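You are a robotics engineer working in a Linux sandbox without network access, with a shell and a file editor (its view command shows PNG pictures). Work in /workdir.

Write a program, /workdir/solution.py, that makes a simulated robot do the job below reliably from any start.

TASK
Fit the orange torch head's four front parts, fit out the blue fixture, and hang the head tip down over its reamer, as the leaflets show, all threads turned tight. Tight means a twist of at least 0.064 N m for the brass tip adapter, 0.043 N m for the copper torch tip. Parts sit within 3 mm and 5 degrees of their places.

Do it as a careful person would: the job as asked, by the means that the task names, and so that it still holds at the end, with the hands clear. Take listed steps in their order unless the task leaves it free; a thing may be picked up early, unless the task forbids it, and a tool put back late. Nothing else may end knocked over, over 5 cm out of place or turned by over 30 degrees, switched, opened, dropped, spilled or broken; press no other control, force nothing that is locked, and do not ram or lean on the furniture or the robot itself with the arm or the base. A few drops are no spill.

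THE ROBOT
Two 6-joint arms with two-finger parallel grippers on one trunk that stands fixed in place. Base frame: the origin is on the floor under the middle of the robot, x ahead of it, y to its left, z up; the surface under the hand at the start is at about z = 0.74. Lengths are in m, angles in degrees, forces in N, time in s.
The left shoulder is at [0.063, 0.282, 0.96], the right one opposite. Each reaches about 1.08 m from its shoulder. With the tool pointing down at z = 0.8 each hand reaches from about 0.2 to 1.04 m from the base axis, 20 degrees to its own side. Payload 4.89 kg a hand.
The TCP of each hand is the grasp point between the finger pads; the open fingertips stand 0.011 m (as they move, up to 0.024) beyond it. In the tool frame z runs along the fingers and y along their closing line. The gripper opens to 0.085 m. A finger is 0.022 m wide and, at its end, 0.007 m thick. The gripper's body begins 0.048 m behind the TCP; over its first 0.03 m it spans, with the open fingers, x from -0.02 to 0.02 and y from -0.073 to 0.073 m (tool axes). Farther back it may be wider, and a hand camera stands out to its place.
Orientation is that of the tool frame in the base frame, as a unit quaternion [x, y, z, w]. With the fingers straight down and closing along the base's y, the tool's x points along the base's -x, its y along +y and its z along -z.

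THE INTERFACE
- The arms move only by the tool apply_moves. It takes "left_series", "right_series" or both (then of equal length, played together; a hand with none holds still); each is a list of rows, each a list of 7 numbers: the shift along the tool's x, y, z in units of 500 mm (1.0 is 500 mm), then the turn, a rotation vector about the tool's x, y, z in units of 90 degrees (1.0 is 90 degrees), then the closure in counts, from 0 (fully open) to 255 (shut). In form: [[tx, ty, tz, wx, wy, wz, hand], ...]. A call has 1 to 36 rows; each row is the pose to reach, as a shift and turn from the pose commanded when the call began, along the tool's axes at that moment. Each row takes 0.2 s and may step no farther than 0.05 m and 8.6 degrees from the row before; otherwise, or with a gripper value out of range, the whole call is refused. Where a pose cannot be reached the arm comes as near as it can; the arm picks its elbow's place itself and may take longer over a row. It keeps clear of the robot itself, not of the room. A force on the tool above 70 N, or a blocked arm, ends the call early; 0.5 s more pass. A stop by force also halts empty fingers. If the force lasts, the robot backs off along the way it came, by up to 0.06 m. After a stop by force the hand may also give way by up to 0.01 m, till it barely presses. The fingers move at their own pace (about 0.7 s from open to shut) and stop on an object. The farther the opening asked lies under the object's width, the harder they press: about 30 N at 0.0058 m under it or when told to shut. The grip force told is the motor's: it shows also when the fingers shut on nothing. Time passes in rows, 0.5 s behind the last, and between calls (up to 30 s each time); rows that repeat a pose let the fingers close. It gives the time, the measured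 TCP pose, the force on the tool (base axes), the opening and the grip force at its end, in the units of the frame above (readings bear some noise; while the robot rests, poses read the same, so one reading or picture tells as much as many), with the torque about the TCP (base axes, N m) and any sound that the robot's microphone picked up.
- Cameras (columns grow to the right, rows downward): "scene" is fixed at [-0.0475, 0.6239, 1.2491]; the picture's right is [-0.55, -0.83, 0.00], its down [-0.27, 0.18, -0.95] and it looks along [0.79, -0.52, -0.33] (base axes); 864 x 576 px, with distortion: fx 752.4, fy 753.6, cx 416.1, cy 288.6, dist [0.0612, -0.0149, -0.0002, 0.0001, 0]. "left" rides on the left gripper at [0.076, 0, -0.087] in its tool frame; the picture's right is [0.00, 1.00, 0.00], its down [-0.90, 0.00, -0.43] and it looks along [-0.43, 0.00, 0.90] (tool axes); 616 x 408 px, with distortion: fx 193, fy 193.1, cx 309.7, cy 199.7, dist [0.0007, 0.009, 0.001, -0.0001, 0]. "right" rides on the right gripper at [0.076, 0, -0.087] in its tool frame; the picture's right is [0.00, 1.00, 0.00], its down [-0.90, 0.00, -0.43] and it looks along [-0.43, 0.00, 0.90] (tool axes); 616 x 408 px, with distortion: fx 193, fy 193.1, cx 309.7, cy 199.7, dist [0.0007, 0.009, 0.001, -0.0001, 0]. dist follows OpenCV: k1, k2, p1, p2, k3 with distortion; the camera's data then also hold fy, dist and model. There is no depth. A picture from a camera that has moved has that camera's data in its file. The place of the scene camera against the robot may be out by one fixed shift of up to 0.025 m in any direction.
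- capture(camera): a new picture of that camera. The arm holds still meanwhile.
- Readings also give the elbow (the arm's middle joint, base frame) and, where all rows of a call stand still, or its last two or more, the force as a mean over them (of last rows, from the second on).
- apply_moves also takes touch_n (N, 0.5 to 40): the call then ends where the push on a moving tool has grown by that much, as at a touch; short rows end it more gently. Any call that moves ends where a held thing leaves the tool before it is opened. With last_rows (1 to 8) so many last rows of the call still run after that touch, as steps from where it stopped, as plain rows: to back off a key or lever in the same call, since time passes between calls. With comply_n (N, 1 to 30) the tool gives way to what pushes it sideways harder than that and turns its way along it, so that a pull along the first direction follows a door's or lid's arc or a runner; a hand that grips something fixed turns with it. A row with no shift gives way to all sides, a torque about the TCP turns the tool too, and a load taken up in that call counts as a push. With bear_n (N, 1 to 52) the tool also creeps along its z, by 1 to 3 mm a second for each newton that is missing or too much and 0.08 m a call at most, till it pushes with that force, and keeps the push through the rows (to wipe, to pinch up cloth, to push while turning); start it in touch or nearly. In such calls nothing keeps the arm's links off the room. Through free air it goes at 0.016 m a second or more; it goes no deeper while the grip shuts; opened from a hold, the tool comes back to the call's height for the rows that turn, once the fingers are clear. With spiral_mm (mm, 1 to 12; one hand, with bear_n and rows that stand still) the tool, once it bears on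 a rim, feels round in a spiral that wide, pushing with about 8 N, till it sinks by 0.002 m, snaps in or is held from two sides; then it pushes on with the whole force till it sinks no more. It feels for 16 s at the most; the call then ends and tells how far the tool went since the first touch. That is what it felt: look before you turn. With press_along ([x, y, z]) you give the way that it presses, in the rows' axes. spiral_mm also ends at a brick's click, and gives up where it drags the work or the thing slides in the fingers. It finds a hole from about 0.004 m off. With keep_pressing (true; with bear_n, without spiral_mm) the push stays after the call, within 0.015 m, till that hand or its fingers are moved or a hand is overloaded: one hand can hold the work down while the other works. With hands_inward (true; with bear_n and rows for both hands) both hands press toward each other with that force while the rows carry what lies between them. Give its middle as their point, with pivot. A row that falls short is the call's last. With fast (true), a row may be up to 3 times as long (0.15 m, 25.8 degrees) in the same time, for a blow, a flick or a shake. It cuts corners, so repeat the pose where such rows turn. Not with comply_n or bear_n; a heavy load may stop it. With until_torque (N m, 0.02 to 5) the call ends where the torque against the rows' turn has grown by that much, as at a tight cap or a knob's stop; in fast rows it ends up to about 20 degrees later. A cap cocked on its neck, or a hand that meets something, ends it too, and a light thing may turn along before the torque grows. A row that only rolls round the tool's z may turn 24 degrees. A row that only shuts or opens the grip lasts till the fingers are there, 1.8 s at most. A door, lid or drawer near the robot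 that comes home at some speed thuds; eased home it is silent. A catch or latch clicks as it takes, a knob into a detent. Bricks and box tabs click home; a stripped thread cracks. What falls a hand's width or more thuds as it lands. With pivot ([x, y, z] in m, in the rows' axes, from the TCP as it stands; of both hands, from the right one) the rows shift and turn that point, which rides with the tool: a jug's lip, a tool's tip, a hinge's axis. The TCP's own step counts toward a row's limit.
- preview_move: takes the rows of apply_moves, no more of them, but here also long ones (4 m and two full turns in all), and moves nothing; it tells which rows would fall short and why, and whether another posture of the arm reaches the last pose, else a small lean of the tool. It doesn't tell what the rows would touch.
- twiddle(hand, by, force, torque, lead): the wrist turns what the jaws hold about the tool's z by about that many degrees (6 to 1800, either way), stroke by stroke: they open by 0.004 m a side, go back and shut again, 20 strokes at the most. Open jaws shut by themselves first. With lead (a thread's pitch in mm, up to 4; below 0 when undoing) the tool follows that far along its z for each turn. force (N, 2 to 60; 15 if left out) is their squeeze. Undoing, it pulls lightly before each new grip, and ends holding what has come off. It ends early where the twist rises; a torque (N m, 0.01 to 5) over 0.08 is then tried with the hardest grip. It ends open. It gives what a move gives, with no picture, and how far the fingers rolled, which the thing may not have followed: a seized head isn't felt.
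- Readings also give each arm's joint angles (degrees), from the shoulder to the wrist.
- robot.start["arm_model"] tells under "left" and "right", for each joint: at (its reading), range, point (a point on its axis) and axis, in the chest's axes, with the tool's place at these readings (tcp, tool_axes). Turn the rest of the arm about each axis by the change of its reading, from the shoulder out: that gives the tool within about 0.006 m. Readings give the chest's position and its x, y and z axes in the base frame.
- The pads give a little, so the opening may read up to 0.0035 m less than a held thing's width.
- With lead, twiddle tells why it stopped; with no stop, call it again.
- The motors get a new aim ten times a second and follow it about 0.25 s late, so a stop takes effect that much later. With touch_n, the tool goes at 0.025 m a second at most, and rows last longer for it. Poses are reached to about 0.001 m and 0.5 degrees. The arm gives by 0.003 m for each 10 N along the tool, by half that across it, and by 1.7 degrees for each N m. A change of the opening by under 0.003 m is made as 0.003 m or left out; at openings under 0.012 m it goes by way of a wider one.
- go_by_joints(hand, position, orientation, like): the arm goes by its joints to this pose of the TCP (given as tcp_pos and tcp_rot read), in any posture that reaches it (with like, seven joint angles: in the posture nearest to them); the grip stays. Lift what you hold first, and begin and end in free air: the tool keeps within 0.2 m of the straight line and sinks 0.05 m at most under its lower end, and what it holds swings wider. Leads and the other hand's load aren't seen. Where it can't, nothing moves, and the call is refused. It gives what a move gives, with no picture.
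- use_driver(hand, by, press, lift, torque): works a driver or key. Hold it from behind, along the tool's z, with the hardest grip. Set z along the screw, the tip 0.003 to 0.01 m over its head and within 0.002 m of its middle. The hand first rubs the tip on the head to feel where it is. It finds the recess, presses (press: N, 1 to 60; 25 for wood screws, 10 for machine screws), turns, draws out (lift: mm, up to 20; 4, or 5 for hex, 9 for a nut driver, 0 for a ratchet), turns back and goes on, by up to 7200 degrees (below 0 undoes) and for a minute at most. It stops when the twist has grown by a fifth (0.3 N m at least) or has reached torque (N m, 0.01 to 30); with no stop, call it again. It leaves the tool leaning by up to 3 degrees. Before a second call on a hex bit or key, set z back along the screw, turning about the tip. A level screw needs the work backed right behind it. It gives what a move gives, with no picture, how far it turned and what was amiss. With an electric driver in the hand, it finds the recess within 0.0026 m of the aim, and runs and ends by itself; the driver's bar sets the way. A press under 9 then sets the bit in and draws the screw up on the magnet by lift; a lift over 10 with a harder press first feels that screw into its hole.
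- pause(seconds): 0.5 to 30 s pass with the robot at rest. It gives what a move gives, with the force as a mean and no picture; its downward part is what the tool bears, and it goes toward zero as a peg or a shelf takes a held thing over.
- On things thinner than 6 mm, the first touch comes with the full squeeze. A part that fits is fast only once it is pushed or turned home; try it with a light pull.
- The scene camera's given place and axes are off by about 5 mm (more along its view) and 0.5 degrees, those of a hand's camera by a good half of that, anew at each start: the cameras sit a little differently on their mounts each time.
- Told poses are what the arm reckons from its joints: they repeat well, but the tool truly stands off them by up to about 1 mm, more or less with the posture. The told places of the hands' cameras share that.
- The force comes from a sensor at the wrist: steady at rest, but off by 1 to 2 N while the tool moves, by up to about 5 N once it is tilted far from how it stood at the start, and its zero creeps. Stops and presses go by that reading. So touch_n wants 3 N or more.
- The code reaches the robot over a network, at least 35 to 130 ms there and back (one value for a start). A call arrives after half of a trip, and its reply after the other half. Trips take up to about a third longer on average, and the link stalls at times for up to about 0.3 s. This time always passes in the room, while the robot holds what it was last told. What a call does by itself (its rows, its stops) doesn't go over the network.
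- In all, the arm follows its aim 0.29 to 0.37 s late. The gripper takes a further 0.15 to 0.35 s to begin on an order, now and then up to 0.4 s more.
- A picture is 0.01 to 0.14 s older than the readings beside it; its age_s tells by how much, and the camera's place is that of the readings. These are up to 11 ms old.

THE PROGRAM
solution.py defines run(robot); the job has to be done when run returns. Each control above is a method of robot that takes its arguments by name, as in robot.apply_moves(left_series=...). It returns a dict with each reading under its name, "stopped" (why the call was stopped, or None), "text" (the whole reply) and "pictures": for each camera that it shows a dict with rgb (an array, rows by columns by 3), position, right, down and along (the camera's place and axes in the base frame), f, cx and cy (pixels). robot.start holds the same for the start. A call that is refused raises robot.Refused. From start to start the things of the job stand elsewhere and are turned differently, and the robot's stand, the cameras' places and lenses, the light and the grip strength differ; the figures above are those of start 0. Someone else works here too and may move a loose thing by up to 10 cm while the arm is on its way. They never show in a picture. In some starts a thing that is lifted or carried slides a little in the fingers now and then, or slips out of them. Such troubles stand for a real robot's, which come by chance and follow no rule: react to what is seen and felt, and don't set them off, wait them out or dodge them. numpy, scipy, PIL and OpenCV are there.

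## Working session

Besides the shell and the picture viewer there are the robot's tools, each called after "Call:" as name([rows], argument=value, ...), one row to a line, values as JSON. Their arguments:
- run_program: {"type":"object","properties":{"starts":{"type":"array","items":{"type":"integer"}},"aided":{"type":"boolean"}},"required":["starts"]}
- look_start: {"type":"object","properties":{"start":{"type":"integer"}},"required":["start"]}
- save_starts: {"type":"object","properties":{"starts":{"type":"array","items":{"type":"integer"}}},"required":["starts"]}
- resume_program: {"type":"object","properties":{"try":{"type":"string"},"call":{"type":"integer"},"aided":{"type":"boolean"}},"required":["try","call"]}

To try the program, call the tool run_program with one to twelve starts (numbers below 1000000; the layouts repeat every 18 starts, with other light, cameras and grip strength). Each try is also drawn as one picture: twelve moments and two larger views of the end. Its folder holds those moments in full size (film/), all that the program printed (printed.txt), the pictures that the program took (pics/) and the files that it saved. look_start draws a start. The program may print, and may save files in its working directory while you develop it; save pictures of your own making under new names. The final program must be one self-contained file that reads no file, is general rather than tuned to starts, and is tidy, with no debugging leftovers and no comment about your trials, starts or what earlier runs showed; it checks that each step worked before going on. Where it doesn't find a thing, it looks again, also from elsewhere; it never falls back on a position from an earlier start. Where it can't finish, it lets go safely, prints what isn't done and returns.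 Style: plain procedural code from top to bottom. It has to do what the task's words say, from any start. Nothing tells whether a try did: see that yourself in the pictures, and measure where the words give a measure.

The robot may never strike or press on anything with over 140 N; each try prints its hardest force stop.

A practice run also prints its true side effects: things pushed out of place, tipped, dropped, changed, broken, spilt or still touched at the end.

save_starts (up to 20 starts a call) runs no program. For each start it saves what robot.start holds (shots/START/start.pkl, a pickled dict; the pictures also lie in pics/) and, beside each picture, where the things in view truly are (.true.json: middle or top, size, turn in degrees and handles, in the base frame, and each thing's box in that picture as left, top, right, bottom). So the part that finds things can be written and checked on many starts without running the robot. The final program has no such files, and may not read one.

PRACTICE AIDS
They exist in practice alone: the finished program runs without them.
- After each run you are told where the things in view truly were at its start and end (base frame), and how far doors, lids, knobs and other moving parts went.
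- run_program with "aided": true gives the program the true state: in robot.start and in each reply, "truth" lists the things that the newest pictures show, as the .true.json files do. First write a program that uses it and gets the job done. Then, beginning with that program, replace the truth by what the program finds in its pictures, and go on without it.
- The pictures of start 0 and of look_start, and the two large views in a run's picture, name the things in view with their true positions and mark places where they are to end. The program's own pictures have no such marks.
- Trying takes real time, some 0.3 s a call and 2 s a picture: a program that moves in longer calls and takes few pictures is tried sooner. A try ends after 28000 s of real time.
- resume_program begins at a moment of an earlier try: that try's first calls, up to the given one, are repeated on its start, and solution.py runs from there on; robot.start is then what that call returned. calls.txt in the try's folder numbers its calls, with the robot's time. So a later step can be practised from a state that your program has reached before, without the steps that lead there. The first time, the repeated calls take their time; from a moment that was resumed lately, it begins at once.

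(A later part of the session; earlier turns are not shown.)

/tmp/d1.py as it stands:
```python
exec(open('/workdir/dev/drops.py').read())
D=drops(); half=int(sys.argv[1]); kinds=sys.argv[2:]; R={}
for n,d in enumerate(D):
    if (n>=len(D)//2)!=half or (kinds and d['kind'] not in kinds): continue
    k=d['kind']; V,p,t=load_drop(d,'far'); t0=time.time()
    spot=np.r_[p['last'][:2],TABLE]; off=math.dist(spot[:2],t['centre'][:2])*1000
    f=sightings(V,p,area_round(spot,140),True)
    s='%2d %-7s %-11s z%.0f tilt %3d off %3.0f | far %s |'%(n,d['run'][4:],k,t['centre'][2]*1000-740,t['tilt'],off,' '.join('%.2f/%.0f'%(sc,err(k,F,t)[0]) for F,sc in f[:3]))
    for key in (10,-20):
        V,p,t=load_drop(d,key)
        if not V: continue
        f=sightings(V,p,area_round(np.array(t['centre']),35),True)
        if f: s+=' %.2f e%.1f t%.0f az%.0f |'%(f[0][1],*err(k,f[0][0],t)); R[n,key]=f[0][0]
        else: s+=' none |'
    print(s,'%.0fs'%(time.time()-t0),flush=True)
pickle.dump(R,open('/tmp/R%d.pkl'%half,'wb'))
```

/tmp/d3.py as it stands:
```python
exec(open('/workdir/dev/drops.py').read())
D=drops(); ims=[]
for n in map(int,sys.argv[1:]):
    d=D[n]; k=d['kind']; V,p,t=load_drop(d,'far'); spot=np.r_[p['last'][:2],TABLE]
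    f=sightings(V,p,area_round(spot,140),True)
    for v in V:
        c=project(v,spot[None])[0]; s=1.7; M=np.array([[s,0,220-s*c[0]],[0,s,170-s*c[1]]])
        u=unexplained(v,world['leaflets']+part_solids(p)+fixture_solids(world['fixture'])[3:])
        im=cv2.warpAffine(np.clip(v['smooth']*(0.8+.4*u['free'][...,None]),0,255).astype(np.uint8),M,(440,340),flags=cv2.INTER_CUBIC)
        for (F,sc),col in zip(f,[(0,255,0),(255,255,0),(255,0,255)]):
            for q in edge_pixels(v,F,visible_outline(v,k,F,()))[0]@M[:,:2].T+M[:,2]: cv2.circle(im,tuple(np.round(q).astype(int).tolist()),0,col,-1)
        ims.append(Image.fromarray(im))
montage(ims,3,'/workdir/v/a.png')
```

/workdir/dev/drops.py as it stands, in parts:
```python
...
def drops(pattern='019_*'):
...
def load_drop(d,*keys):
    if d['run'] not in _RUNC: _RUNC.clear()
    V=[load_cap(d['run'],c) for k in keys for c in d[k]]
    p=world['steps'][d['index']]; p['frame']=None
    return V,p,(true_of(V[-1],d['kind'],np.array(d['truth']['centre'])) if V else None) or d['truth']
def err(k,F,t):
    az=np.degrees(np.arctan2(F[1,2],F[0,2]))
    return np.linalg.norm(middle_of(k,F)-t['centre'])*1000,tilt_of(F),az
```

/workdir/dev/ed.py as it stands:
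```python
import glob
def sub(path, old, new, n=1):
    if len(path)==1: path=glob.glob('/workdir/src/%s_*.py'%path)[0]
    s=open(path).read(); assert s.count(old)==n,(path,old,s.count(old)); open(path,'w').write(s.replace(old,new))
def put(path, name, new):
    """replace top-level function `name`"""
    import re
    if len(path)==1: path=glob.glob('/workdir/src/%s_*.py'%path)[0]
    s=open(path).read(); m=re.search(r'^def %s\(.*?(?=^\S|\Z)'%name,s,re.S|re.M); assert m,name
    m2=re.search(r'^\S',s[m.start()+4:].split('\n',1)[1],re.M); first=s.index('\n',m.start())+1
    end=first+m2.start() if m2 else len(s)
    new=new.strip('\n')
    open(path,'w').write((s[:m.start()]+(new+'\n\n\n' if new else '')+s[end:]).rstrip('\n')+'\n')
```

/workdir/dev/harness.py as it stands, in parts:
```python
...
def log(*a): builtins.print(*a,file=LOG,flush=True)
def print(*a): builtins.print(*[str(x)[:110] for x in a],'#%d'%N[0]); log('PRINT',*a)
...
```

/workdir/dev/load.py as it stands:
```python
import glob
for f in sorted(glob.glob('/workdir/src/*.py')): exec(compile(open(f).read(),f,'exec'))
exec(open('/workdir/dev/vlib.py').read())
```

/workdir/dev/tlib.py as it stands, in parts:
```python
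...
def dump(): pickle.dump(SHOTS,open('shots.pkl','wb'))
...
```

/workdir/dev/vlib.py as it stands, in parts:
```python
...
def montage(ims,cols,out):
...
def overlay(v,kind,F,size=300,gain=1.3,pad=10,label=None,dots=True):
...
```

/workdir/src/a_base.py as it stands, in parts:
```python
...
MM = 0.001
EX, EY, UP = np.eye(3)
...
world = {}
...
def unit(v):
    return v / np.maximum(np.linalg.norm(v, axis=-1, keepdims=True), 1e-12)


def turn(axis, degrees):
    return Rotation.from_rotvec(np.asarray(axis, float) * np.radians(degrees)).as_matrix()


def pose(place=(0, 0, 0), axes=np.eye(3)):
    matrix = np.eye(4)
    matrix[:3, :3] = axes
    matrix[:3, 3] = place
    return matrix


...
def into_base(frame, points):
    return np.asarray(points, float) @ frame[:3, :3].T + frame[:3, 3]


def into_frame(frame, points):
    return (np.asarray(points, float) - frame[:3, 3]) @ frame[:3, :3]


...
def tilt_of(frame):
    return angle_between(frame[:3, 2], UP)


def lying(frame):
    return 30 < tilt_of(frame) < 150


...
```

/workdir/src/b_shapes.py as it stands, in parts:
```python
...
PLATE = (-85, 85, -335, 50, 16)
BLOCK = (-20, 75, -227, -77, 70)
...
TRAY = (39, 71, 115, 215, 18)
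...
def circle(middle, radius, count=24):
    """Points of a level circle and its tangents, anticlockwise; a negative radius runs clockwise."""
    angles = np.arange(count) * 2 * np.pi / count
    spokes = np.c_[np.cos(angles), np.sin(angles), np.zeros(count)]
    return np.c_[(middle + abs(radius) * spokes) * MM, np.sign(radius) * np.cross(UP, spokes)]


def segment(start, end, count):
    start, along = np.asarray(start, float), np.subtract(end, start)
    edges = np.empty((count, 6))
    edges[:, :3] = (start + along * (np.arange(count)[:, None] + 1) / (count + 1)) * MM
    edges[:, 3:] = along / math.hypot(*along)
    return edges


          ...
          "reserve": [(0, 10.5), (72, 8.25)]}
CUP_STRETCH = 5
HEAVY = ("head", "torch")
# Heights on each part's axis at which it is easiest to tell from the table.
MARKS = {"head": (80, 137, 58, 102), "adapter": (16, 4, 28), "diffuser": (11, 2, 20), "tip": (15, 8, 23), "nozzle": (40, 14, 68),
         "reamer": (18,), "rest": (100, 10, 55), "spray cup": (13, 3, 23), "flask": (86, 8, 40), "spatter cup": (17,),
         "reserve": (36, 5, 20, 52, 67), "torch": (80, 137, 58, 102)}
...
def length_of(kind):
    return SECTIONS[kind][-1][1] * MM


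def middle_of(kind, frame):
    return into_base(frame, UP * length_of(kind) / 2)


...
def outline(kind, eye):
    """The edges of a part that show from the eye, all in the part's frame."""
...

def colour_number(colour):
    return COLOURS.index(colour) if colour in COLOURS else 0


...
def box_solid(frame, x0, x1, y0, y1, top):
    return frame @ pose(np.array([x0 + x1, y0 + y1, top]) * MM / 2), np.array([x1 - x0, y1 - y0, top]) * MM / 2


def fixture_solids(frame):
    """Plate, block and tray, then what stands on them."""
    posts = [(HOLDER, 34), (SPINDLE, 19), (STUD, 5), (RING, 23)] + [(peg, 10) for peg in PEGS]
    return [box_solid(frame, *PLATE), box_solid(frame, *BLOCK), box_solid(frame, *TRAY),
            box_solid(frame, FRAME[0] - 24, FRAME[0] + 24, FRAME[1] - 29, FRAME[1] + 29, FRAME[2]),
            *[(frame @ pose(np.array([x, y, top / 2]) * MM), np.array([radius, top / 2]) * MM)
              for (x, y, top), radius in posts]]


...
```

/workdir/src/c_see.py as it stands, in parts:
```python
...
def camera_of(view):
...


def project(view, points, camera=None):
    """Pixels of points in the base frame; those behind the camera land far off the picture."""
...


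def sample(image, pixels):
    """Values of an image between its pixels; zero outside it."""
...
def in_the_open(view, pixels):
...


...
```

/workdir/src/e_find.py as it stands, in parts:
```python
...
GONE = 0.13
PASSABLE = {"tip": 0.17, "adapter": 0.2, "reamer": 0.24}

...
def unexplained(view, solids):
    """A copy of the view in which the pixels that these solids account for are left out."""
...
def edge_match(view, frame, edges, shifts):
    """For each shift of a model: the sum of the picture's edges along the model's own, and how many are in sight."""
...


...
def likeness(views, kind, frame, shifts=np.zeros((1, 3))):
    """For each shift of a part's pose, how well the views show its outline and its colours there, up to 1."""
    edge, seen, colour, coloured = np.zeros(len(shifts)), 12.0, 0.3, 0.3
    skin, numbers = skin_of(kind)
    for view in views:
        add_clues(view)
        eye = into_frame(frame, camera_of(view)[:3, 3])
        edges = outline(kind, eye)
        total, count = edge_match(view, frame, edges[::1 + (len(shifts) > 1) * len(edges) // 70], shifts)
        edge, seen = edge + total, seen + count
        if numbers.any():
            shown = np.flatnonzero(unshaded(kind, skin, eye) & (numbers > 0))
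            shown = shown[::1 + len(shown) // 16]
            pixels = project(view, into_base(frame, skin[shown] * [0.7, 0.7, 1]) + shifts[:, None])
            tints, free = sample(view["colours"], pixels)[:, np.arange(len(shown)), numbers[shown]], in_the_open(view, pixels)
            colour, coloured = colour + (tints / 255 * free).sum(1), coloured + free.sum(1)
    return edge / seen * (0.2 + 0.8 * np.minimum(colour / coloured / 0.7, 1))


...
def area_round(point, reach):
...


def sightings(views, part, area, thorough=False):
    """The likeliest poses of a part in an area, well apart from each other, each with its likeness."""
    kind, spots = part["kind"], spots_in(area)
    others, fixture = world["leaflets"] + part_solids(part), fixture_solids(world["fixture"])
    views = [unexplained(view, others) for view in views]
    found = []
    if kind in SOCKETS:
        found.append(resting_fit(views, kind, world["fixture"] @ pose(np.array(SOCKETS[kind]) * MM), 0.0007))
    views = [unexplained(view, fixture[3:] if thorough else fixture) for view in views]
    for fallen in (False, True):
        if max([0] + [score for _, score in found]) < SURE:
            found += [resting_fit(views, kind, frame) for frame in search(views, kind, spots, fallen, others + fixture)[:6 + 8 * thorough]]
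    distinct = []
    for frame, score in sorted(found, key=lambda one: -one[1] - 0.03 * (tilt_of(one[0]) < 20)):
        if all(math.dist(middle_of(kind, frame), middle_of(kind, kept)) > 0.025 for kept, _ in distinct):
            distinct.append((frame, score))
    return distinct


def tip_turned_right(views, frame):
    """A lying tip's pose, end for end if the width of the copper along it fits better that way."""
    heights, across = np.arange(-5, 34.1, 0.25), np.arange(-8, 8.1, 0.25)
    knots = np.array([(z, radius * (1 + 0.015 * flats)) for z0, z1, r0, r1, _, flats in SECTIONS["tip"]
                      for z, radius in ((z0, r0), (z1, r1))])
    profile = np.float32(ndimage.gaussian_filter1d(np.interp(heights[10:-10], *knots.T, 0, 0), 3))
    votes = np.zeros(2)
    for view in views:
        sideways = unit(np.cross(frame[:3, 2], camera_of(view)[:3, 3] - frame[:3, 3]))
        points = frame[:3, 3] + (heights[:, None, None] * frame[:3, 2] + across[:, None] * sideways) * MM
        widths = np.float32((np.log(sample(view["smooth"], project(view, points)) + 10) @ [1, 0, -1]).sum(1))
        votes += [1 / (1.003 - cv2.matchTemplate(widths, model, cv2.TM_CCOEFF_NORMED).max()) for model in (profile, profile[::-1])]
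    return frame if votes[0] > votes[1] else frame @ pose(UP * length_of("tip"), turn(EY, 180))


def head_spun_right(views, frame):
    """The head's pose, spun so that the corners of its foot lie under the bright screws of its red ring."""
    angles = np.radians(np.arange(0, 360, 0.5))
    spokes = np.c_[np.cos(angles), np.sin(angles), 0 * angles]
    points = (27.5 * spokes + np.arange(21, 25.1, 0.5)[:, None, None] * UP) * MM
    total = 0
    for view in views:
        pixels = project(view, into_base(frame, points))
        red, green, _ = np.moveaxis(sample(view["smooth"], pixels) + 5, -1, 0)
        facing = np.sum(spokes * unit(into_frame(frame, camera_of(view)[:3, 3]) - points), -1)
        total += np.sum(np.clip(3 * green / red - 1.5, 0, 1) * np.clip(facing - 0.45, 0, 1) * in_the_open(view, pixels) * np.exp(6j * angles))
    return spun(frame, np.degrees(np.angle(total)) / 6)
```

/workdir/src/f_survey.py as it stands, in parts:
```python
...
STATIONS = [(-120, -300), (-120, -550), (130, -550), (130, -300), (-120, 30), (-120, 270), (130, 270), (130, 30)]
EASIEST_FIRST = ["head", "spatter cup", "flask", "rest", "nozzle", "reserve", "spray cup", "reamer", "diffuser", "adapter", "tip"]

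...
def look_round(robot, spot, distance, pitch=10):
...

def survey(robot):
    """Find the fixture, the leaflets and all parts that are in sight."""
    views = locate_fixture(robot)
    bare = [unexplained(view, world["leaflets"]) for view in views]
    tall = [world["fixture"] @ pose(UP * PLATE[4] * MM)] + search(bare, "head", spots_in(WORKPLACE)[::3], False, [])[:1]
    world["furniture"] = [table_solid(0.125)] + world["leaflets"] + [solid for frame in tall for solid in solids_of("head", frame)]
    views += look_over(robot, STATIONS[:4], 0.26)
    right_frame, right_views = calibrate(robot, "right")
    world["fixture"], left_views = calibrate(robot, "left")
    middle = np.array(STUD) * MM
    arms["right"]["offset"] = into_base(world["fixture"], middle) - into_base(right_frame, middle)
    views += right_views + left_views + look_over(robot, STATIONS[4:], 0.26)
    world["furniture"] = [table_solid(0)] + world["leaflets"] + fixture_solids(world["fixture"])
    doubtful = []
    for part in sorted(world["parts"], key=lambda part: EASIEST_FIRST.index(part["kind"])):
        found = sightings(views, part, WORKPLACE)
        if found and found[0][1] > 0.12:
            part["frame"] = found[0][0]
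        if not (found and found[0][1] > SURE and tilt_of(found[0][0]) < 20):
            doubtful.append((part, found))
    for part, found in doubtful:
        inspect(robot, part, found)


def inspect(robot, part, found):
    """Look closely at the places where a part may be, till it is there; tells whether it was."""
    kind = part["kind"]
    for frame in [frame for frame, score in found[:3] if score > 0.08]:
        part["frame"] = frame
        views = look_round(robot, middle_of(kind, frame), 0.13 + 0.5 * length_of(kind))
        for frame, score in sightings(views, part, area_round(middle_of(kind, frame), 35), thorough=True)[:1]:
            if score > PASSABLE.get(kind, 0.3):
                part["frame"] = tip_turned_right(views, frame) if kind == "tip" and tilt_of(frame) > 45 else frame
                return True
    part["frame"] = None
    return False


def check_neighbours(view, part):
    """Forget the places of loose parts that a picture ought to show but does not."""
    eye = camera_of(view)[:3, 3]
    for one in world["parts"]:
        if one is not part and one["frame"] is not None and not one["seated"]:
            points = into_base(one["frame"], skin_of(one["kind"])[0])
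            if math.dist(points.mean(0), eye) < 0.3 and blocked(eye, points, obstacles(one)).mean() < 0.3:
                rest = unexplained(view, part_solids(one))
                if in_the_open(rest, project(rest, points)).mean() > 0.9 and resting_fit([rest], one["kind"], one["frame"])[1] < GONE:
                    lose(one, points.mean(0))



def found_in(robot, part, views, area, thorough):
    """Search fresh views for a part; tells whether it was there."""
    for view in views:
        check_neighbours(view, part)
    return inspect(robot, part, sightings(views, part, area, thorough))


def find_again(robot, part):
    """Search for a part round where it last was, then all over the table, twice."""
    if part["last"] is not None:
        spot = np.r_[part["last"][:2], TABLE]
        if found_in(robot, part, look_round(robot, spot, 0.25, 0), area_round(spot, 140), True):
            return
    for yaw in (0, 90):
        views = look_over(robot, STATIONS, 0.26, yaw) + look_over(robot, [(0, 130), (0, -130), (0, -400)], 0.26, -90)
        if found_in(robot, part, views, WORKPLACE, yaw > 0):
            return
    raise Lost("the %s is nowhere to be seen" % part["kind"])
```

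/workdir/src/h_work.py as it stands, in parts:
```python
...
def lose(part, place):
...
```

View /workdir/v/a.png

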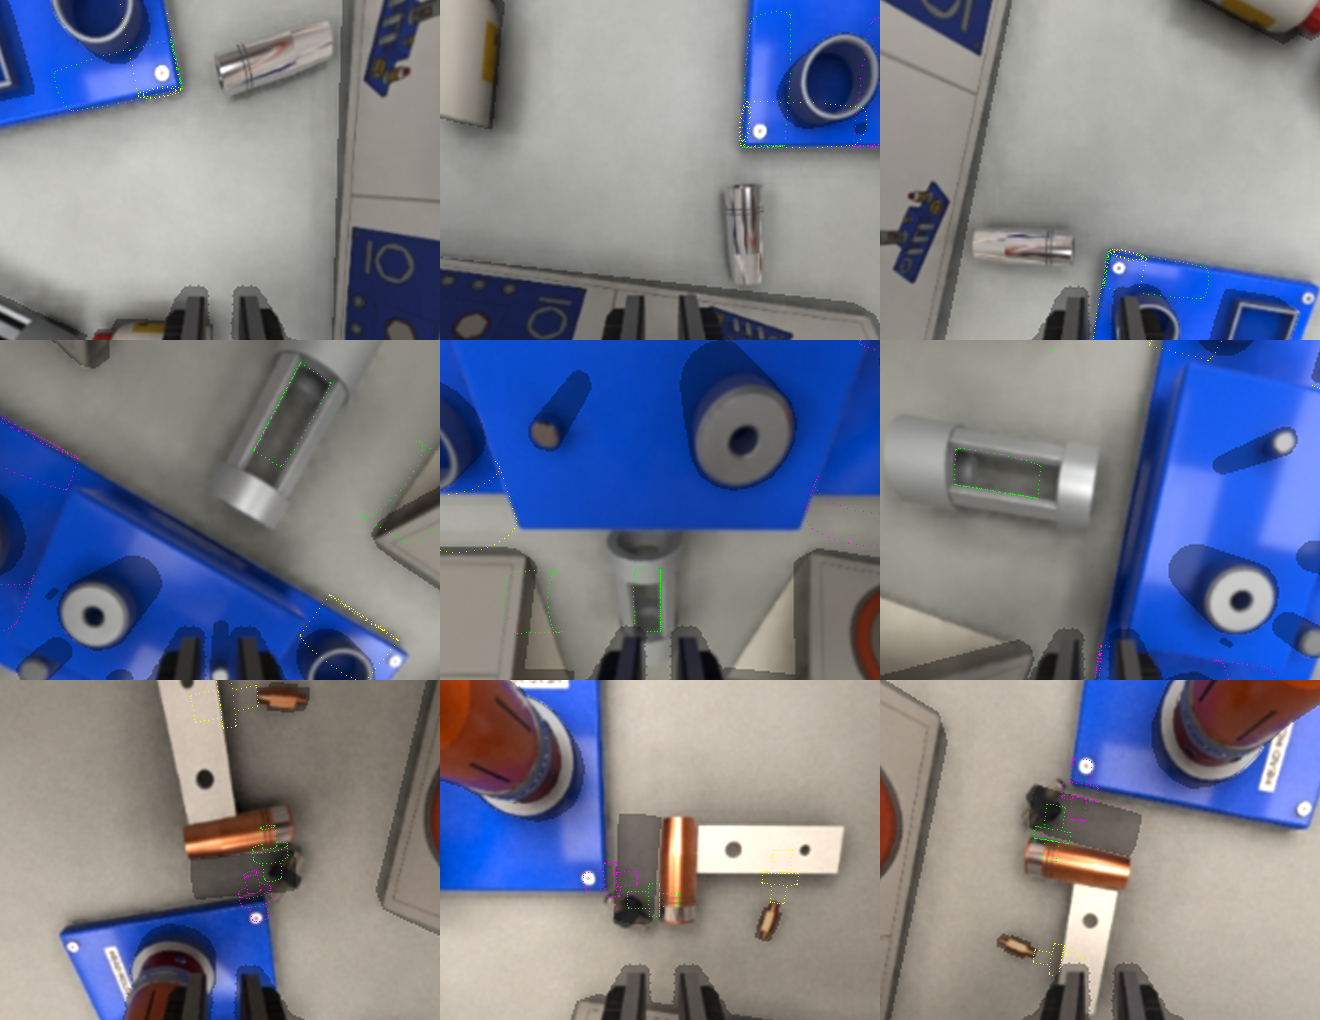

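```bash
cd /workdir && cat > /tmp/e2.py <<'E'
exec(open('/workdir/dev/ed.py').read())
sub('b','''def fixture_solids(frame):''','''def walls_of(frame, x0, x1, y0, y1, top):
    return [box_solid(frame, a - 2, b + 2, c - 2, d + 2, top)
            for a, b, c, d in ((x0, x0, y0, y1), (x1, x1, y0, y1), (x0, x1, y0, y0), (x0, x1, y1, y1))]


def fixture_solids(frame):''')
sub('b','''def colour_number(colour):''','''def glints(eye):
    """The streaks that run along the mirroring side of a lying reserve nozzle."""
    angles = np.arctan2(eye[1], eye[0]) + np.arcsin([-0.7, -0.5, -0.2, 0.2, 0.5, 0.7])
    return np.vstack([segment(13.4 * spoke, 12 * spoke + 72 * UP, 12) for spoke in np.c_[np.cos(angles), np.sin(angles), 0 * angles]])


def colour_number(colour):''')
sub('e','''        edges = outline(kind, eye)
        total, count = edge_match(view, frame, edges[::1 + (len(shifts) > 1) * len(edges) // 70], shifts)
        edge, seen = edge + total, seen + count
''','''        edges = np.vstack([outline(kind, eye)] + ([glints(eye)] if kind == "reserve" and lying(frame) else []))
        edges = edges[::1 + (len(shifts) > 1) * len(edges) // 70]
        total, count = edge_match(view, frame, edges, shifts)
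        edge, seen = edge + total, seen + 0.85 * count + 0.15 * len(edges)
''')
sub('e','''    views = [unexplained(view, fixture[3:] if thorough else fixture) for view in views]
''','''    walls = [wall for box in (PLATE, BLOCK, TRAY) for wall in walls_of(world["fixture"], *box)]
    views = [unexplained(view, walls + fixture[3:] if thorough else fixture) for view in views]
''')
E
python3 /tmp/e2.py; sed -i "s/    f=sightings(V,p,area_round(spot,140),True)/    [check_neighbours(v,p) for v in V]; f=sightings(V,p,area_round(spot,200),True)/" /tmp/d1.py /tmp/d3.py; cat > /tmp/both.sh <<'E'
export OMP_NUM_THREADS=1; s=$1; shift; (python3 $s 0 "$@" > /tmp/o0 2>&1 & python3 $s 1 "$@" > /tmp/o1 2>&1; wait); cat /tmp/o0 /tmp/o1 | sort -b -k3,3 -s
E
bash /tmp/both.sh /tmp/d1.py reserve rest reamer "spray cup" adapter
```

```text
 0 start0  adapter     z32 tilt 180 off  60 | far 0.34/2 0.27/135 0.00/203 | none | 0.52 e2.2 t0 az43 | 1s
 9 start2  adapter     z16 tilt   0 off   0 | far 0.20/1 | 0.75 e1.0 t0 az12 | 0.23 e1.0 t0 az-177 | 1s
19 start7  adapter     z6 tilt  90 off  42 | far 0.29/18 | 0.56 e1.2 t90 az-9 | 0.62 e1.2 t90 az-9 | 3s
37 start10 adapter     z6 tilt  90 off  93 | far 0.53/1 | 0.56 e0.5 t90 az150 | 0.60 e0.1 t90 az-31 | 4s
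48 start12 adapter     z6 tilt  90 off 144 | far 0.59/1 | 0.58 e0.5 t90 az164 | 0.40 e0.8 t90 az169 | 2s
51 start16 adapter     z6 tilt  90 off  24 | far 0.32/1 | 0.52 e1.0 t90 az154 | 0.54 e0.9 t90 az-25 | 3s
60 start17 adapter     z6 tilt  90 off  11 | far 0.52/1 | 0.52 e0.9 t90 az49 | 0.52 e0.8 t90 az49 | 3s
 3 start0  reamer      z13 tilt 111 off  58 | far 0.31/1 0.02/154 0.02/196 | 0.31 e1.7 t110 az-136 | 0.39 e1.9 t110 az-135 | 8s
23 start7  reamer      z13 tilt 111 off 111 | far 0.25/311 0.24/1 0.10/133 | 0.33 e1.1 t110 az-140 | 0.32 e1.1 t110 az-138 | 11s
41 start10 reamer      z13 tilt 110 off  50 | far 0.31/1 0.10/264 0.09/104 | 0.35 e1.1 t110 az52 | 0.33 e1.0 t110 az52 | 12s
54 start16 reamer      z13 tilt 111 off  87 | far 0.27/1 0.05/58 0.05/110 | 0.38 e1.1 t110 az-71 | 0.39 e1.2 t110 az-72 | 13s
64 start17 reamer      z13 tilt 111 off 194 | far 0.35/179 0.30/1 0.21/125 | 0.38 e1.4 t110 az-117 | 0.30 e1.7 t110 az-118 | 11s
 7 start0  reserve     z14 tilt  90 off  17 | far 0.52/5 0.12/34 0.11/45 | 0.50 e2.8 t90 az173 | 0.45 e2.5 t90 az-5 | 8s
 8 start0  reserve     z14 tilt  90 off  42 | far 0.43/6 0.19/25 0.16/36 | 0.44 e3.1 t90 az-179 | 0.43 e5.1 t90 az-178 | 6s
16 start2  reserve     z14 tilt  90 off  41 | far 0.50/6 0.25/32 0.12/34 | 0.47 e1.6 t90 az2 | 0.50 e1.4 t90 az1 | 7s
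17 start2  reserve     z14 tilt  90 off  30 | far 0.47/7 0.14/33 0.06/252 | 0.48 e1.3 t90 az-18 | 0.49 e1.3 t90 az-17 | 7s
18 start2  reserve     z14 tilt  90 off  53 | far 0.44/7 0.34/42 0.22/26 | 0.53 e1.2 t90 az173 | 0.53 e1.3 t90 az173 | 7s
26 start7  reserve     z14 tilt  90 off  46 | far 0.45/160 0.43/9 0.28/38 | 0.49 e1.5 t90 az172 | 0.45 e1.7 t90 az172 | 7s
27 start7  reserve     z14 tilt  90 off  40 | far 0.40/1 0.13/164 0.12/146 | 0.46 e1.7 t90 az-8 | 0.44 e1.5 t90 az-8 | 7s
28 start7  reserve     z14 tilt  90 off  49 | far 0.49/1 0.31/129 0.20/86 | 0.48 e1.4 t90 az178 | 0.47 e1.5 t90 az179 | 6s
35 start9  reserve     z14 tilt  90 off  63 | far 0.44/8 0.31/173 0.29/38 | 0.50 e1.4 t90 az-62 | 0.50 e3.6 t90 az123 | 8s
36 start9  reserve     z14 tilt  90 off  27 | far 0.42/7 0.22/34 0.16/29 | 0.49 e1.2 t90 az4 | 0.40 e1.4 t90 az4 | 7s
45 start10 reserve     z14 tilt  90 off   2 | far 0.46/6 0.17/88 0.16/37 | 0.50 e1.1 t90 az175 | 0.48 e1.1 t90 az177 | 8s
46 start10 reserve     z14 tilt  90 off  66 | far 0.48/2 0.17/28 0.14/217 | 0.48 e0.8 t90 az52 | 0.49 e0.8 t90 az52 | 9s
47 start10 reserve     z14 tilt  90 off  33 | far 0.47/3 0.26/29 0.20/166 | 0.47 e0.5 t90 az87 | 0.46 e2.5 t90 az88 | 9s
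58 start16 reserve     z14 tilt  90 off  58 | far 0.53/1 0.32/36 0.33/299 | 0.49 e0.9 t90 az139 | 0.54 e1.1 t90 az138 | 9s
59 start16 reserve     z14 tilt  90 off  80 | far 0.48/5 0.15/91 0.09/110 | 0.54 e0.9 t90 az7 | 0.47 e1.0 t90 az7 | 8s
69 start17 reserve     z14 tilt  90 off  22 | far 0.44/8 0.41/29 0.13/149 | 0.50 e1.4 t90 az170 | 0.47 e1.5 t90 az171 | 8s
70 start17 reserve     z14 tilt  90 off  40 | far 0.60/3 0.41/97 0.28/62 | 0.52 e1.3 t90 az-75 | 0.51 e3.0 t90 az-80 | 8s
71 start17 reserve     z14 tilt  90 off 321 | far 0.49/297 0.21/237 0.16/274 | 0.49 e0.7 t90 az-128 | 0.48 e1.1 t90 az54 | 7s
12 start2  rest        z16 tilt  90 off 349 | far 0.21/515 0.17/521 0.16/525 | 0.05 e58.3 t0 az171 | 0.10 e54.7 t0 az-85 | 9s
24 start7  rest        z26 tilt  90 off 123 | far 0.52/72 0.33/77 0.24/88 | 0.48 e2.6 t90 az168 | 0.34 e1.4 t90 az165 | 15s
32 start9  rest        z26 tilt  90 off  67 | far 0.52/50 0.45/1 0.28/51 | 0.23 e37.7 t90 az90 | 0.23 e38.5 t90 az91 | 18s
55 start16 rest        z26 tilt  90 off 125 | far 0.43/1 0.38/41 0.31/69 | 0.51 e1.1 t90 az-40 | 0.51 e1.4 t90 az-40 | 18s
65 start17 rest        z60 tilt   0 off   7 | far 0.68/2 0.11/122 0.11/200 | 0.54 e1.6 t0 az172 | 0.66 e1.6 t0 az-38 | 2s
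 4 start0  spray cup   z13 tilt 180 off  59 | far 0.56/6 -0.01/208 | 0.75 e1.4 t180 az130 | 0.57 e1.3 t180 az-128 | 3s
13 start2  spray cup   z13 tilt   0 off  95 | far 0.79/1 | 0.75 e0.9 t0 az69 | 0.79 e1.1 t0 az59 | 2s
25 start7  spray cup   z13 tilt   0 off   1 | far 0.90/1 | 0.64 e1.7 t0 az83 | 0.88 e1.8 t0 az136 | 1s
33 start9  spray cup   z14 tilt  77 off  63 | far 0.57/2 0.45/65 0.38/49 | 0.55 e1.4 t77 az127 | 0.52 e1.5 t77 az127 | 5s
42 start10 spray cup   z14 tilt  77 off  78 | far 0.50/1 | 0.58 e0.6 t77 az162 | 0.55 e0.8 t77 az162 | 4s
66 start17 spray cup   z13 tilt   0 off   1 | far 0.90/1 -0.02/91 | 0.71 e1.6 t0 az-61 | 0.82 e2.0 t0 az136 | 1s
```

```bash
cd /workdir && cat > /tmp/e3.py <<'E'
exec(open('/workdir/dev/ed.py').read())
put('b','glints','''def streaks(kind, eye):
    """Lines along the side of a lying part where glints or bars run that way."""
    z0, z1, radius = STREAKED[kind]
    angles = np.arctan2(eye[1], eye[0]) + np.arcsin([-0.7, -0.5, -0.2, 0.2, 0.5, 0.7])
    spokes = radius * np.c_[np.cos(angles), np.sin(angles), 0 * angles]
    return np.vstack([segment(spoke + z0 * UP, spoke + z1 * UP, 12) for spoke in spokes])''')
sub('b','CUP_STRETCH = 5\n','STREAKED = {"reserve": (0, 72, 12.7), "rest": (20, 85, 25)}\nCUP_STRETCH = 5\n')
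sub('b','"rest": (100, 10, 55)','"rest": (55, 100, 10)')
sub('e','([glints(eye)] if kind == "reserve" and lying(frame) else [])','([streaks(kind, eye)] if kind in STREAKED and lying(frame) else [])')
sub('e','area_round(middle_of(kind, frame), 35)','area_round(middle_of(kind, frame), 25 + 0.4 * length_of(kind) / MM)') if 0 else sub('f','area_round(middle_of(kind, frame), 35)','area_round(middle_of(kind, frame), 25 + 0.4 * length_of(kind) / MM)')
E
python3 /tmp/e3.py; sed -i "s/area_round(np.array(t\['centre'\]),35)/area_round(np.array(t['centre']),25+400*length_of(k))/" /tmp/d1.py; bash /tmp/both.sh /tmp/d1.py rest; OMP_NUM_THREADS=1 python3 /tmp/d3.py 64 33 0
```

```text
12 start2  rest        z16 tilt  90 off 349 | far 0.18/515 0.11/543 0.11/517 | 0.26 e10.4 t90 az-0 | 0.29 e10.8 t90 az3 | 13s
24 start7  rest        z26 tilt  90 off 123 | far 0.48/2 0.37/73 0.24/88 | 0.55 e1.3 t90 az170 | 0.52 e1.6 t90 az170 | 24s
32 start9  rest        z26 tilt  90 off  67 | far 0.42/2 0.33/50 0.31/35 | 0.38 e0.8 t90 az1 | 0.38 e0.7 t90 az1 | 28s
55 start16 rest        z26 tilt  90 off 125 | far 0.39/1 0.22/66 0.24/37 | 0.50 e1.2 t90 az-40 | 0.47 e1.4 t90 az-40 | 26s
65 start17 rest        z60 tilt   0 off   7 | far 0.68/2 0.11/122 0.11/200 | 0.54 e1.6 t0 az-171 | 0.66 e1.6 t0 az-39 | 3s
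(1320, 1020)
```

View /workdir/v/a.png

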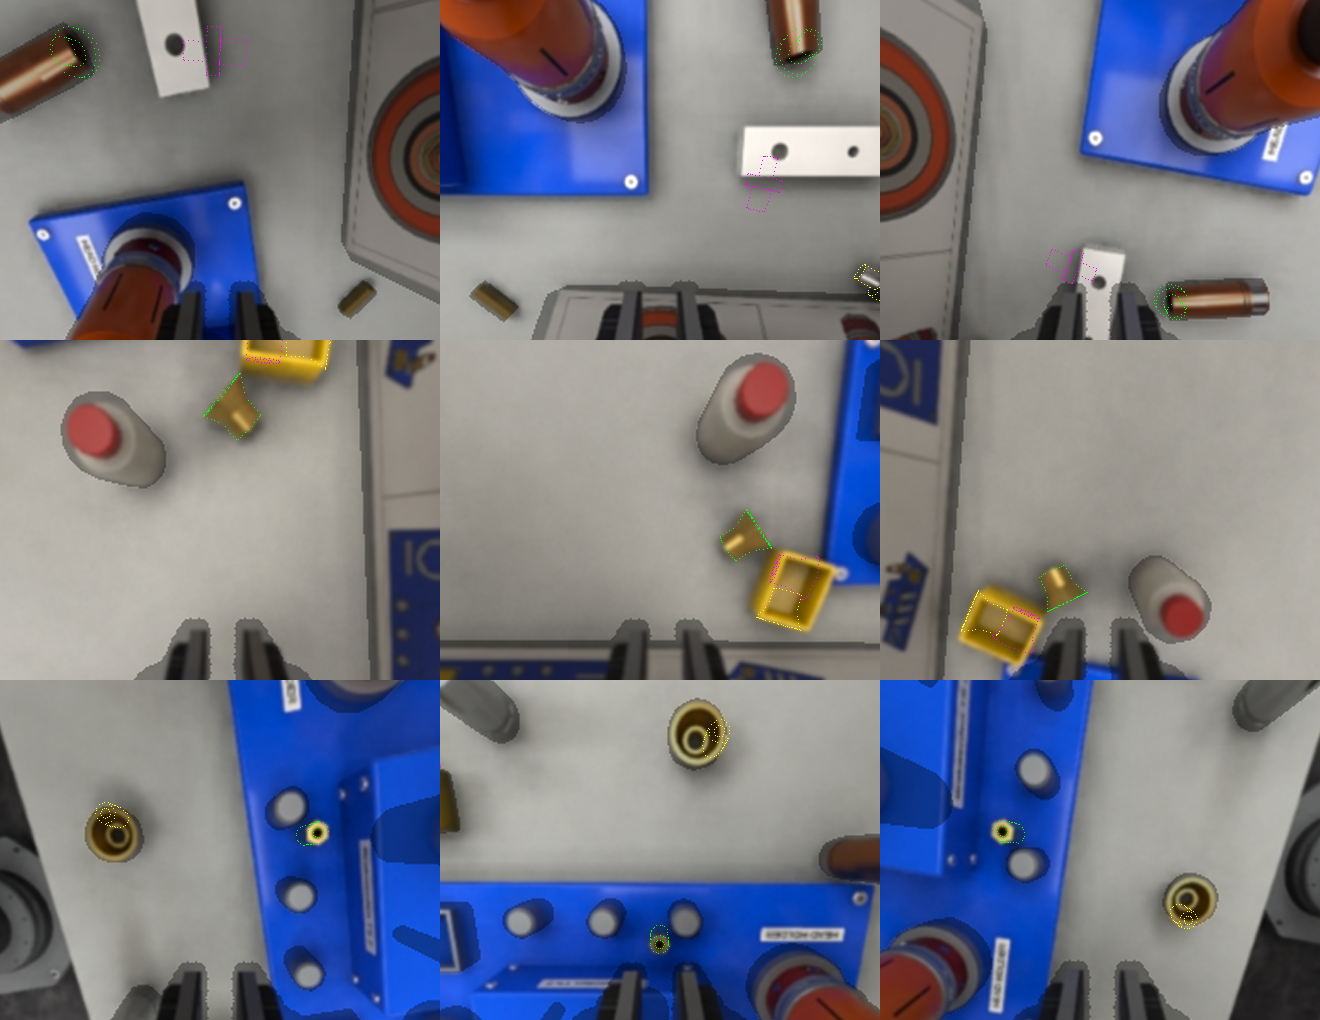

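```bash
cd /workdir && cat > /tmp/e4.py <<'E'
exec(open('/workdir/dev/ed.py').read())
sub('e','''    return frame if votes[0] > votes[1] else frame @ pose(UP * length_of("tip"), turn(EY, 180))
''','''    return frame if votes[0] > votes[1] else end_for_end("tip", frame)


def reserve_turned_right(views, frame):
    """A lying reserve nozzle's pose, set so that its two dark grooves are near its foot."""
    heights, rated = np.arange(5, 27, 0.25), []
    for way in (frame, end_for_end("reserve", frame)):
        dips = 0
        for view in views:
            x, y, _ = into_frame(way, camera_of(view)[:3, 3])
            angles = np.arctan2(y, x) + np.linspace(-0.9, 0.9, 25)
            points = (13.4 * np.c_[np.cos(angles), np.sin(angles), 0 * angles] + heights[:, None, None] * UP) * MM
            pixels = project(view, into_base(way, points))
            light = np.log(sample(view["smooth"], pixels).mean(2) + 20)
            dips += np.clip(np.minimum(light[:-12], light[12:]) - light[6:-6], 0, 0.1) * in_the_open(view, pixels[6:-6])
        pairs = np.minimum(dips[:-12], dips[12:]).sum(1)
        rated.append((pairs.max(), way @ pose(UP * (heights[12 + pairs.argmax()] - GROOVES) * MM)))
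    return max(rated, key=lambda one: one[0])[1]
''')
sub('e','''def tip_turned_right(''','''def end_for_end(kind, frame):
    return frame @ pose(UP * length_of(kind), turn(EY, 180))


def tip_turned_right(''')
sub('b','CUP_STRETCH = 5\n','GROOVES = 15.6\nCUP_STRETCH = 5\n')
E
python3 /tmp/e4.py; cat > /tmp/d4.py <<'E'
exec(open('/workdir/dev/drops.py').read())
import inspect as I
src=open('/workdir/src/e_find.py').read(); a=src.index('def reserve_turned_right'); b=src.index('def head_spun')
exec(src[a:b].replace('return max(rated, key=lambda one: one[0])[1]','return sorted(rated,key=lambda o:-o[0])'))
D=drops(); half=int(sys.argv[1]); R={}
for n,d in enumerate(D):
    if (n>=len(D)//2)!=half: continue
    k=d['kind']; s='%2d %-7s %-11s'%(n,d['run'][4:],k)
    for key in (10,-20):
        V,p,t=load_drop(d,key)
        if not V or (k!='reserve' and key==-20): continue
        f=sightings(V,p,area_round(np.array(t['centre']),25+400*length_of(k)),True)
        if not f: continue
        F=f[0][0]
        if k=='reserve':
            r=reserve_turned_right(V,F); G=r[0][1]
            s+=' %.2f vs %.2f flip %d along %.1f -> %.1f e%.1f |'%(r[0][0],r[1][0],G[:3,2]@F[:3,2]<0,(middle_of(k,F)-t['centre'])@G[:3,2]*1000,(middle_of(k,G)-t['centre'])@G[:3,2]*1000,err(k,G,t)[0]); F=G
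        if k=='tip' and lying(F): F=tip_turned_right(V,F)
        R[n,key]=F
    if k=='reserve': print(s,flush=True)
pickle.dump(R,open('/tmp/R%d.pkl'%half,'wb'))
E
bash /tmp/both.sh /tmp/d4.py; cat > /tmp/d5.py <<'E'
exec(open('/workdir/dev/drops.py').read())
D=drops(); R={**pickle.load(open('/tmp/R0.pkl','rb')),**pickle.load(open('/tmp/R1.pkl','rb'))}
ims=[]
for n,d in enumerate(D):
    F=R.get((n,10))
    if F is None or tilt_of(F)<20 or d['kind'] in('adapter','diffuser'): continue
    V,p,t=load_drop(d,10); k=d['kind']
    v=min(V,key=lambda v:abs(unit(camera_of(v)[:3,3]-middle_of(k,F))@F[:3,2]))
    v['smooth']=v['smooth'].copy(); cv2.circle(v['smooth'],tuple(np.round(project(v,into_base(F,[[0,0,-.003]]))[0]).astype(int).tolist()),2,(255,0,0),-1)
    ims.append(overlay(v,k,F,size=165,label=str(n)))
montage(ims,8,'/workdir/v/a.png')
E
python3 /tmp/d5.py
```

```text
 7 start0  reserve     5.52 vs 0.07 flip 0 along 0.3 -> 1.5 e3.1 | 5.34 vs 0.06 flip 0 along 0.5 -> 1.4 e3.0 |
 8 start0  reserve     5.07 vs 0.05 flip 0 along 0.6 -> 1.8 e2.5 | 3.38 vs 0.11 flip 1 along 0.6 -> 2.3 e5.4 |
16 start2  reserve     6.30 vs 0.04 flip 0 along 0.1 -> 1.3 e2.0 | 5.78 vs 0.06 flip 0 along 0.2 -> 1.3 e1.9 |
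17 start2  reserve     6.88 vs 0.04 flip 0 along 0.6 -> 1.8 e2.1 | 6.71 vs 0.08 flip 0 along 0.7 -> 1.9 e2.2 |
18 start2  reserve     6.40 vs 0.11 flip 0 along -0.4 -> 0.5 e1.3 | 6.26 vs 0.05 flip 0 along -0.5 -> 0.7 e1.5 |
26 start7  reserve     3.13 vs 0.05 flip 0 along -0.2 -> 0.4 e1.6 | 2.51 vs 0.04 flip 0 along -0.4 -> 0.5 e1.7 |
27 start7  reserve     5.96 vs 0.08 flip 0 along 1.0 -> 2.1 e2.5 | 5.95 vs 0.07 flip 0 along 0.8 -> 2.2 e2.5 |
28 start7  reserve     1.92 vs 0.05 flip 0 along -0.7 -> -0.6 e1.3 | 0.74 vs 0.05 flip 0 along -1.3 -> -0.6 e1.2 |
35 start9  reserve     1.16 vs 0.03 flip 0 along -0.6 -> 0.3 e1.3 | 1.42 vs 0.04 flip 0 along -0.5 -> 0.4 e1.0 |
36 start9  reserve     4.54 vs 0.10 flip 0 along 0.6 -> 1.7 e2.0 | 3.55 vs 0.04 flip 0 along 0.8 -> 1.7 e2.1 |
45 start10 reserve     5.27 vs 0.15 flip 0 along -0.2 -> 1.0 e1.4 | 5.19 vs 0.10 flip 0 along -0.3 -> 0.9 e1.3 |
46 start10 reserve     5.24 vs 0.06 flip 0 along -0.2 -> 0.7 e1.1 | 5.33 vs 0.06 flip 0 along -0.2 -> 0.7 e1.1 |
47 start10 reserve     4.54 vs 0.12 flip 0 along -0.0 -> 1.1 e1.3 | 3.67 vs 0.10 flip 1 along -0.5 -> 1.1 e2.7 |
58 start16 reserve     6.29 vs 0.10 flip 0 along 0.8 -> 1.9 e2.0 | 4.82 vs 0.08 flip 1 along 0.1 -> 2.0 e2.2 |
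59 start16 reserve     5.19 vs 0.08 flip 0 along -0.4 -> 0.7 e1.1 | 4.15 vs 0.04 flip 1 along -0.8 -> 0.8 e1.5 |
69 start17 reserve     5.72 vs 0.16 flip 0 along 0.6 -> 1.8 e2.2 | 4.56 vs 0.25 flip 1 along 0.1 -> 1.5 e2.1 |
70 start17 reserve     4.39 vs 0.09 flip 1 along 1.1 -> 2.5 e2.6 | 3.88 vs 0.10 flip 1 along 1.0 -> 2.7 e3.2 |
71 start17 reserve     4.61 vs 0.11 flip 0 along -0.1 -> 1.1 e1.3 | 3.24 vs 0.10 flip 0 along -0.4 -> 1.3 e1.7 |
(1320, 990)
```

View /workdir/v/a.png

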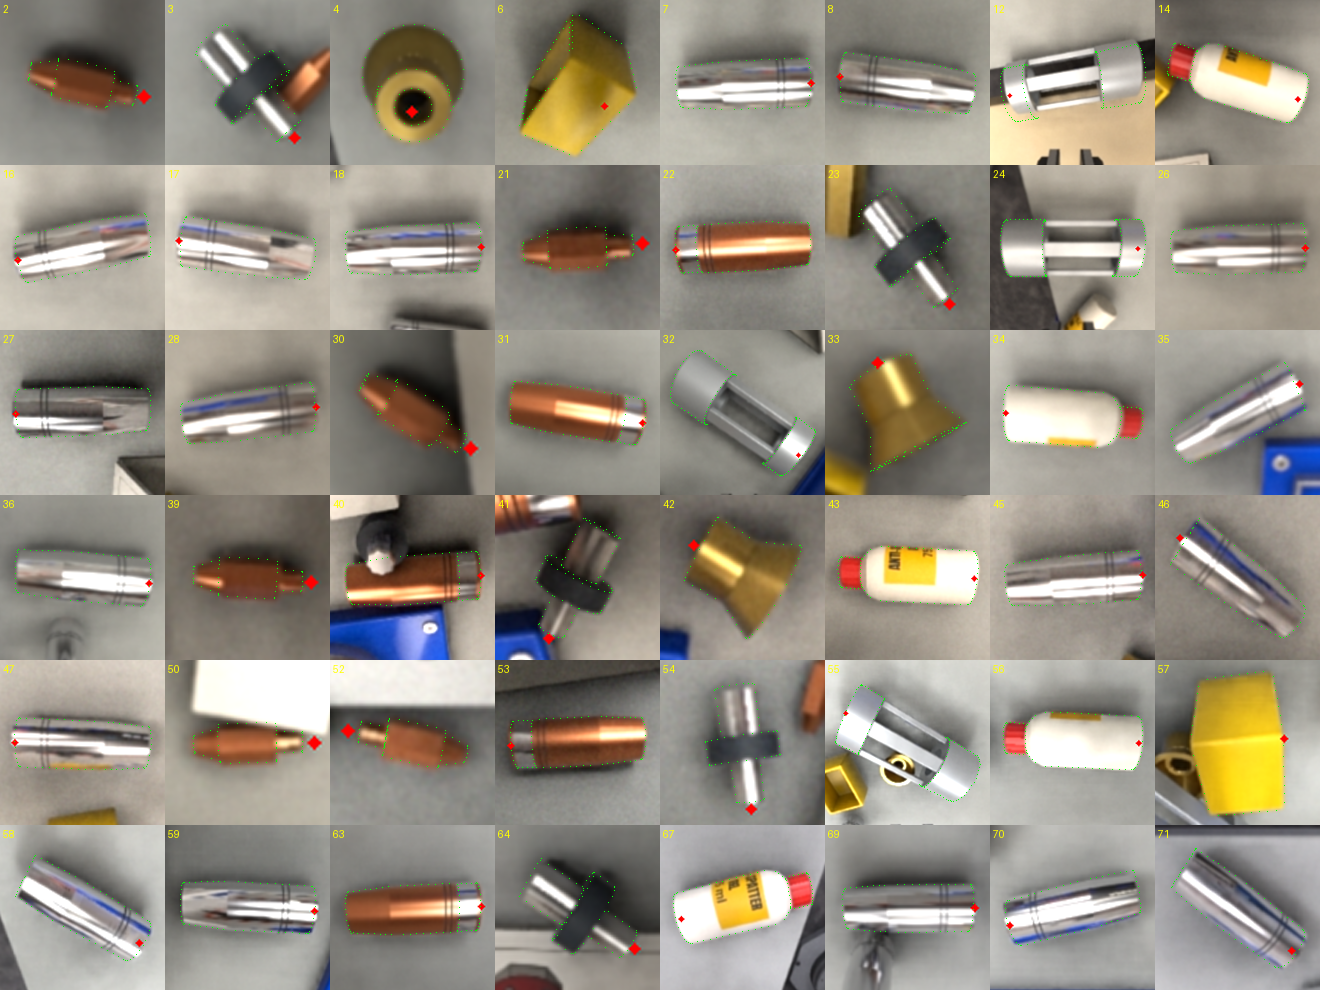

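```bash
cd /workdir && cat > /tmp/e5.py <<'E'
exec(open('/workdir/dev/ed.py').read())
sub('b','GROOVES = 15.6','GROOVES = 16.7')
sub('e','"tip": 0.17','"tip": 0.15')
put('f','inspect','''def inspect(robot, part, found):
    """Look closely at the places where a part may be, till it is there; tells whether it was."""
    kind, passable = part["kind"], PASSABLE.get(part["kind"], 0.3)
    for pitch, least in ((15, 0.4 * passable), (-15, passable)):
        for guess in [frame for frame, score in found[:3] if score > least]:
            part["frame"], middle = guess, middle_of(kind, guess)
            views = look_round(robot, middle, 0.13 + 0.5 * length_of(kind), pitch)
            for frame, score in sightings(views, part, area_round(middle, 25 + 0.4 * length_of(kind) / MM), thorough=True)[:1]:
                if score > passable:
                    turned_right = {"tip": tip_turned_right, "reserve": reserve_turned_right}
                    part["frame"] = turned_right[kind](views, frame) if kind in turned_right and lying(frame) else frame
                    return True
    part["frame"] = None
    return False''')
put('f','found_in','''def found_in(robot, part, views, area, thorough):
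    """Search fresh views for a part, and for others that have gone astray; tells whether it was there."""
    for view in views:
        check_neighbours(view, part)
    for one in easiest_first():
        if one["frame"] is None and (one is part or one["last"] is not None):
            inspect(robot, one, sightings(views, one, area, thorough))
    return part["frame"] is not None''')
sub('f','''    for part in sorted(world["parts"], key=lambda part: EASIEST_FIRST.index(part["kind"])):''','''    for part in easiest_first():''')
sub('f','''def survey(robot):''','''def easiest_first():
    return sorted(world["parts"], key=lambda part: EASIEST_FIRST.index(part["kind"]))


def survey(robot):''')
sub('f','EASIEST_FIRST = ["head", "spatter cup",','EASIEST_FIRST = [*HEAVY, "spatter cup",')
sub('f','area_round(spot, 140)','area_round(spot, 200)')
sub('f','lose(one, points.mean(0))\n\n\n\n','lose(one, points.mean(0))\n\n\n')
E
python3 /tmp/e5.py; cat dev/layouts.py
```

```text
exec(open('/workdir/dev/load.py').read())
class R: pass
def layout_truth(s):
    T={}
    for f in sorted(glob.glob(f'/workdir/shots/{s}/pics/*.true.json')):
        d=json.load(open(f)); d=d if isinstance(d,list) else d.get('things',d)
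        for t in d: T[(t['name'],tuple(t['centre']))]=t
    T=list(T.values())
    if s in RUNS:
        for t in pickle.load(open(f'/workdir/runs/{RUNS[s]}/start.pkl','rb'))[1].values():
            if not any(u['name']==t['name'] and ('reserve' not in t['name'] or math.dist(u['centre'],t['centre'])<.01) for u in T): T.append(t)
    return T
def lying_frame(k,c,yaw,tilt,ground=TABLE):
    Rm=turn(UP,yaw)@turn(EX,tilt); F=pose(np.array(c)-Rm[:,2]*length_of(k)/2,Rm); return shifted(F,UP*(ground-lowest(F,hull_of(k))))
def at(h,T): latest[h+'_tcp_pos']=T[:3,3]; latest[h+'_tcp_rot']=Rotation.from_matrix(T[:3,:3]).as_quat()
def setup(s):
    r=R(); r.start=pickle.load(open(f'/workdir/shots/{s}/start.pkl','rb')); prepare(r)
    c=f'/workdir/shots/{s}/fx.pkl'
    if not os.path.exists(c): pickle.dump(find_fixture([make_view(h,r.start['pictures'][h]) for h in HANDS]),open(c,'wb'))
    fx=pickle.load(open(c,'rb')); fx=pose([np.round((fx[0,3]-.025)/.05)*.05+.025,np.round((fx[1,3]-.035)/.05)*.05+.035,.74]); world['fixture']=fx
    for t in layout_truth(s):
        if 'leaflet' in t['name']: world['leaflets']+=leaflet_solids(pose([*t['centre'][:2],.74],turn(UP,t['yaw']+90))@pose([-.093,0,0])); continue
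        k=KIND[t['name']]; p=next(p for p in world['parts'] if p['kind']==k and p['frame'] is None)
        p['frame']=truth_frame(t) if t['tilt']<10 else lying_frame(k,t['centre'],t['yaw'],t['tilt'])
    world['furniture']=[table_solid(0)]+world['leaflets']+fixture_solids(fx)
    for h in HANDS: at(h,parking_pose(h))
def blockers(part):
    near=[(gaps(placed(part['frame'],hull_of(part['kind']))+[0,0,0,.03],solids_of(o['kind'],o['frame'])).min(),i,o) for i,o in enumerate(world['parts']) if o is not part and o['frame'] is not None and not o['seated']]
    return [o for g,i,o in sorted(near) if g<ROOMY]
def play(p):
    line=''; k=p['kind']
    for n in range(6):
        q=p; g=choose_grasp(p,True)
        if g is None:
            for q in blockers(p):
                g=choose_grasp(q,False)
                if g: line+=' [%s]'%q['kind']; break
        if g is None: line+=' NOGRASP'; break
        q.update(g); h=q['hand']; G=q['grip']; tool=q['frame']@inverse(G); at(other(h),parking_pose(other(h)))
        w1=way_to(h,backed(tool,standoff(q['kind'],G)))
        q['frame']=None
        goal=seat_goal(q,q) if q['purpose']=='seat' else table_goal(q,q,q['purpose']=='stand',free_spots(q))
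        q['frame']=goal; at(h,backed(goal@inverse(G),standoff(q['kind'],G)))
        lean=round(np.degrees(np.arctan2(-G[0,2],-G[2,2]))) if abs(G[1,2])<.5 else 'END'
        line+=' %s%s%s c%.0f%s'%(h[0].upper(),'' if q['purpose']=='seat' else ' '+q['purpose'],lean or '',q['cost'],'' if w1 and way_to(h,parking_pose(h)) else ' NOWAY')
        if q['purpose']=='seat': break
    else: line+=' LOOP'
    p['frame']=seat_of(p); p['seated']=True
    return line
def play_all(s):
    setup(s); line='%d (%s):'%(s,world['fixture'][:2,3])
    for p in world['steps']:
        k=p['kind']; t0=time.time()
        if k=='torch': p['frame']=world['steps'][0]['frame']; world['parts']=world['steps'][5:]
        if p['frame'] is None: line+=' | %s unseen'%k; continue
        if k=='head' and math.dist(p['frame'][:3,3],seat_of(p)[:3,3])<.004: p['seated']=True; continue
        r=play(p); dt=time.time()-t0
        if len(r)>5 or int(r[-1])>5 or dt>15: line+=' | '+k[:6]+r+(' %ds'%dt if dt>15 else '')
    print(line,flush=True)
if __name__=='__main__' and 'layouts' in sys.argv[0]:
    for s in sys.argv[1:]: play_all(int(s))
```

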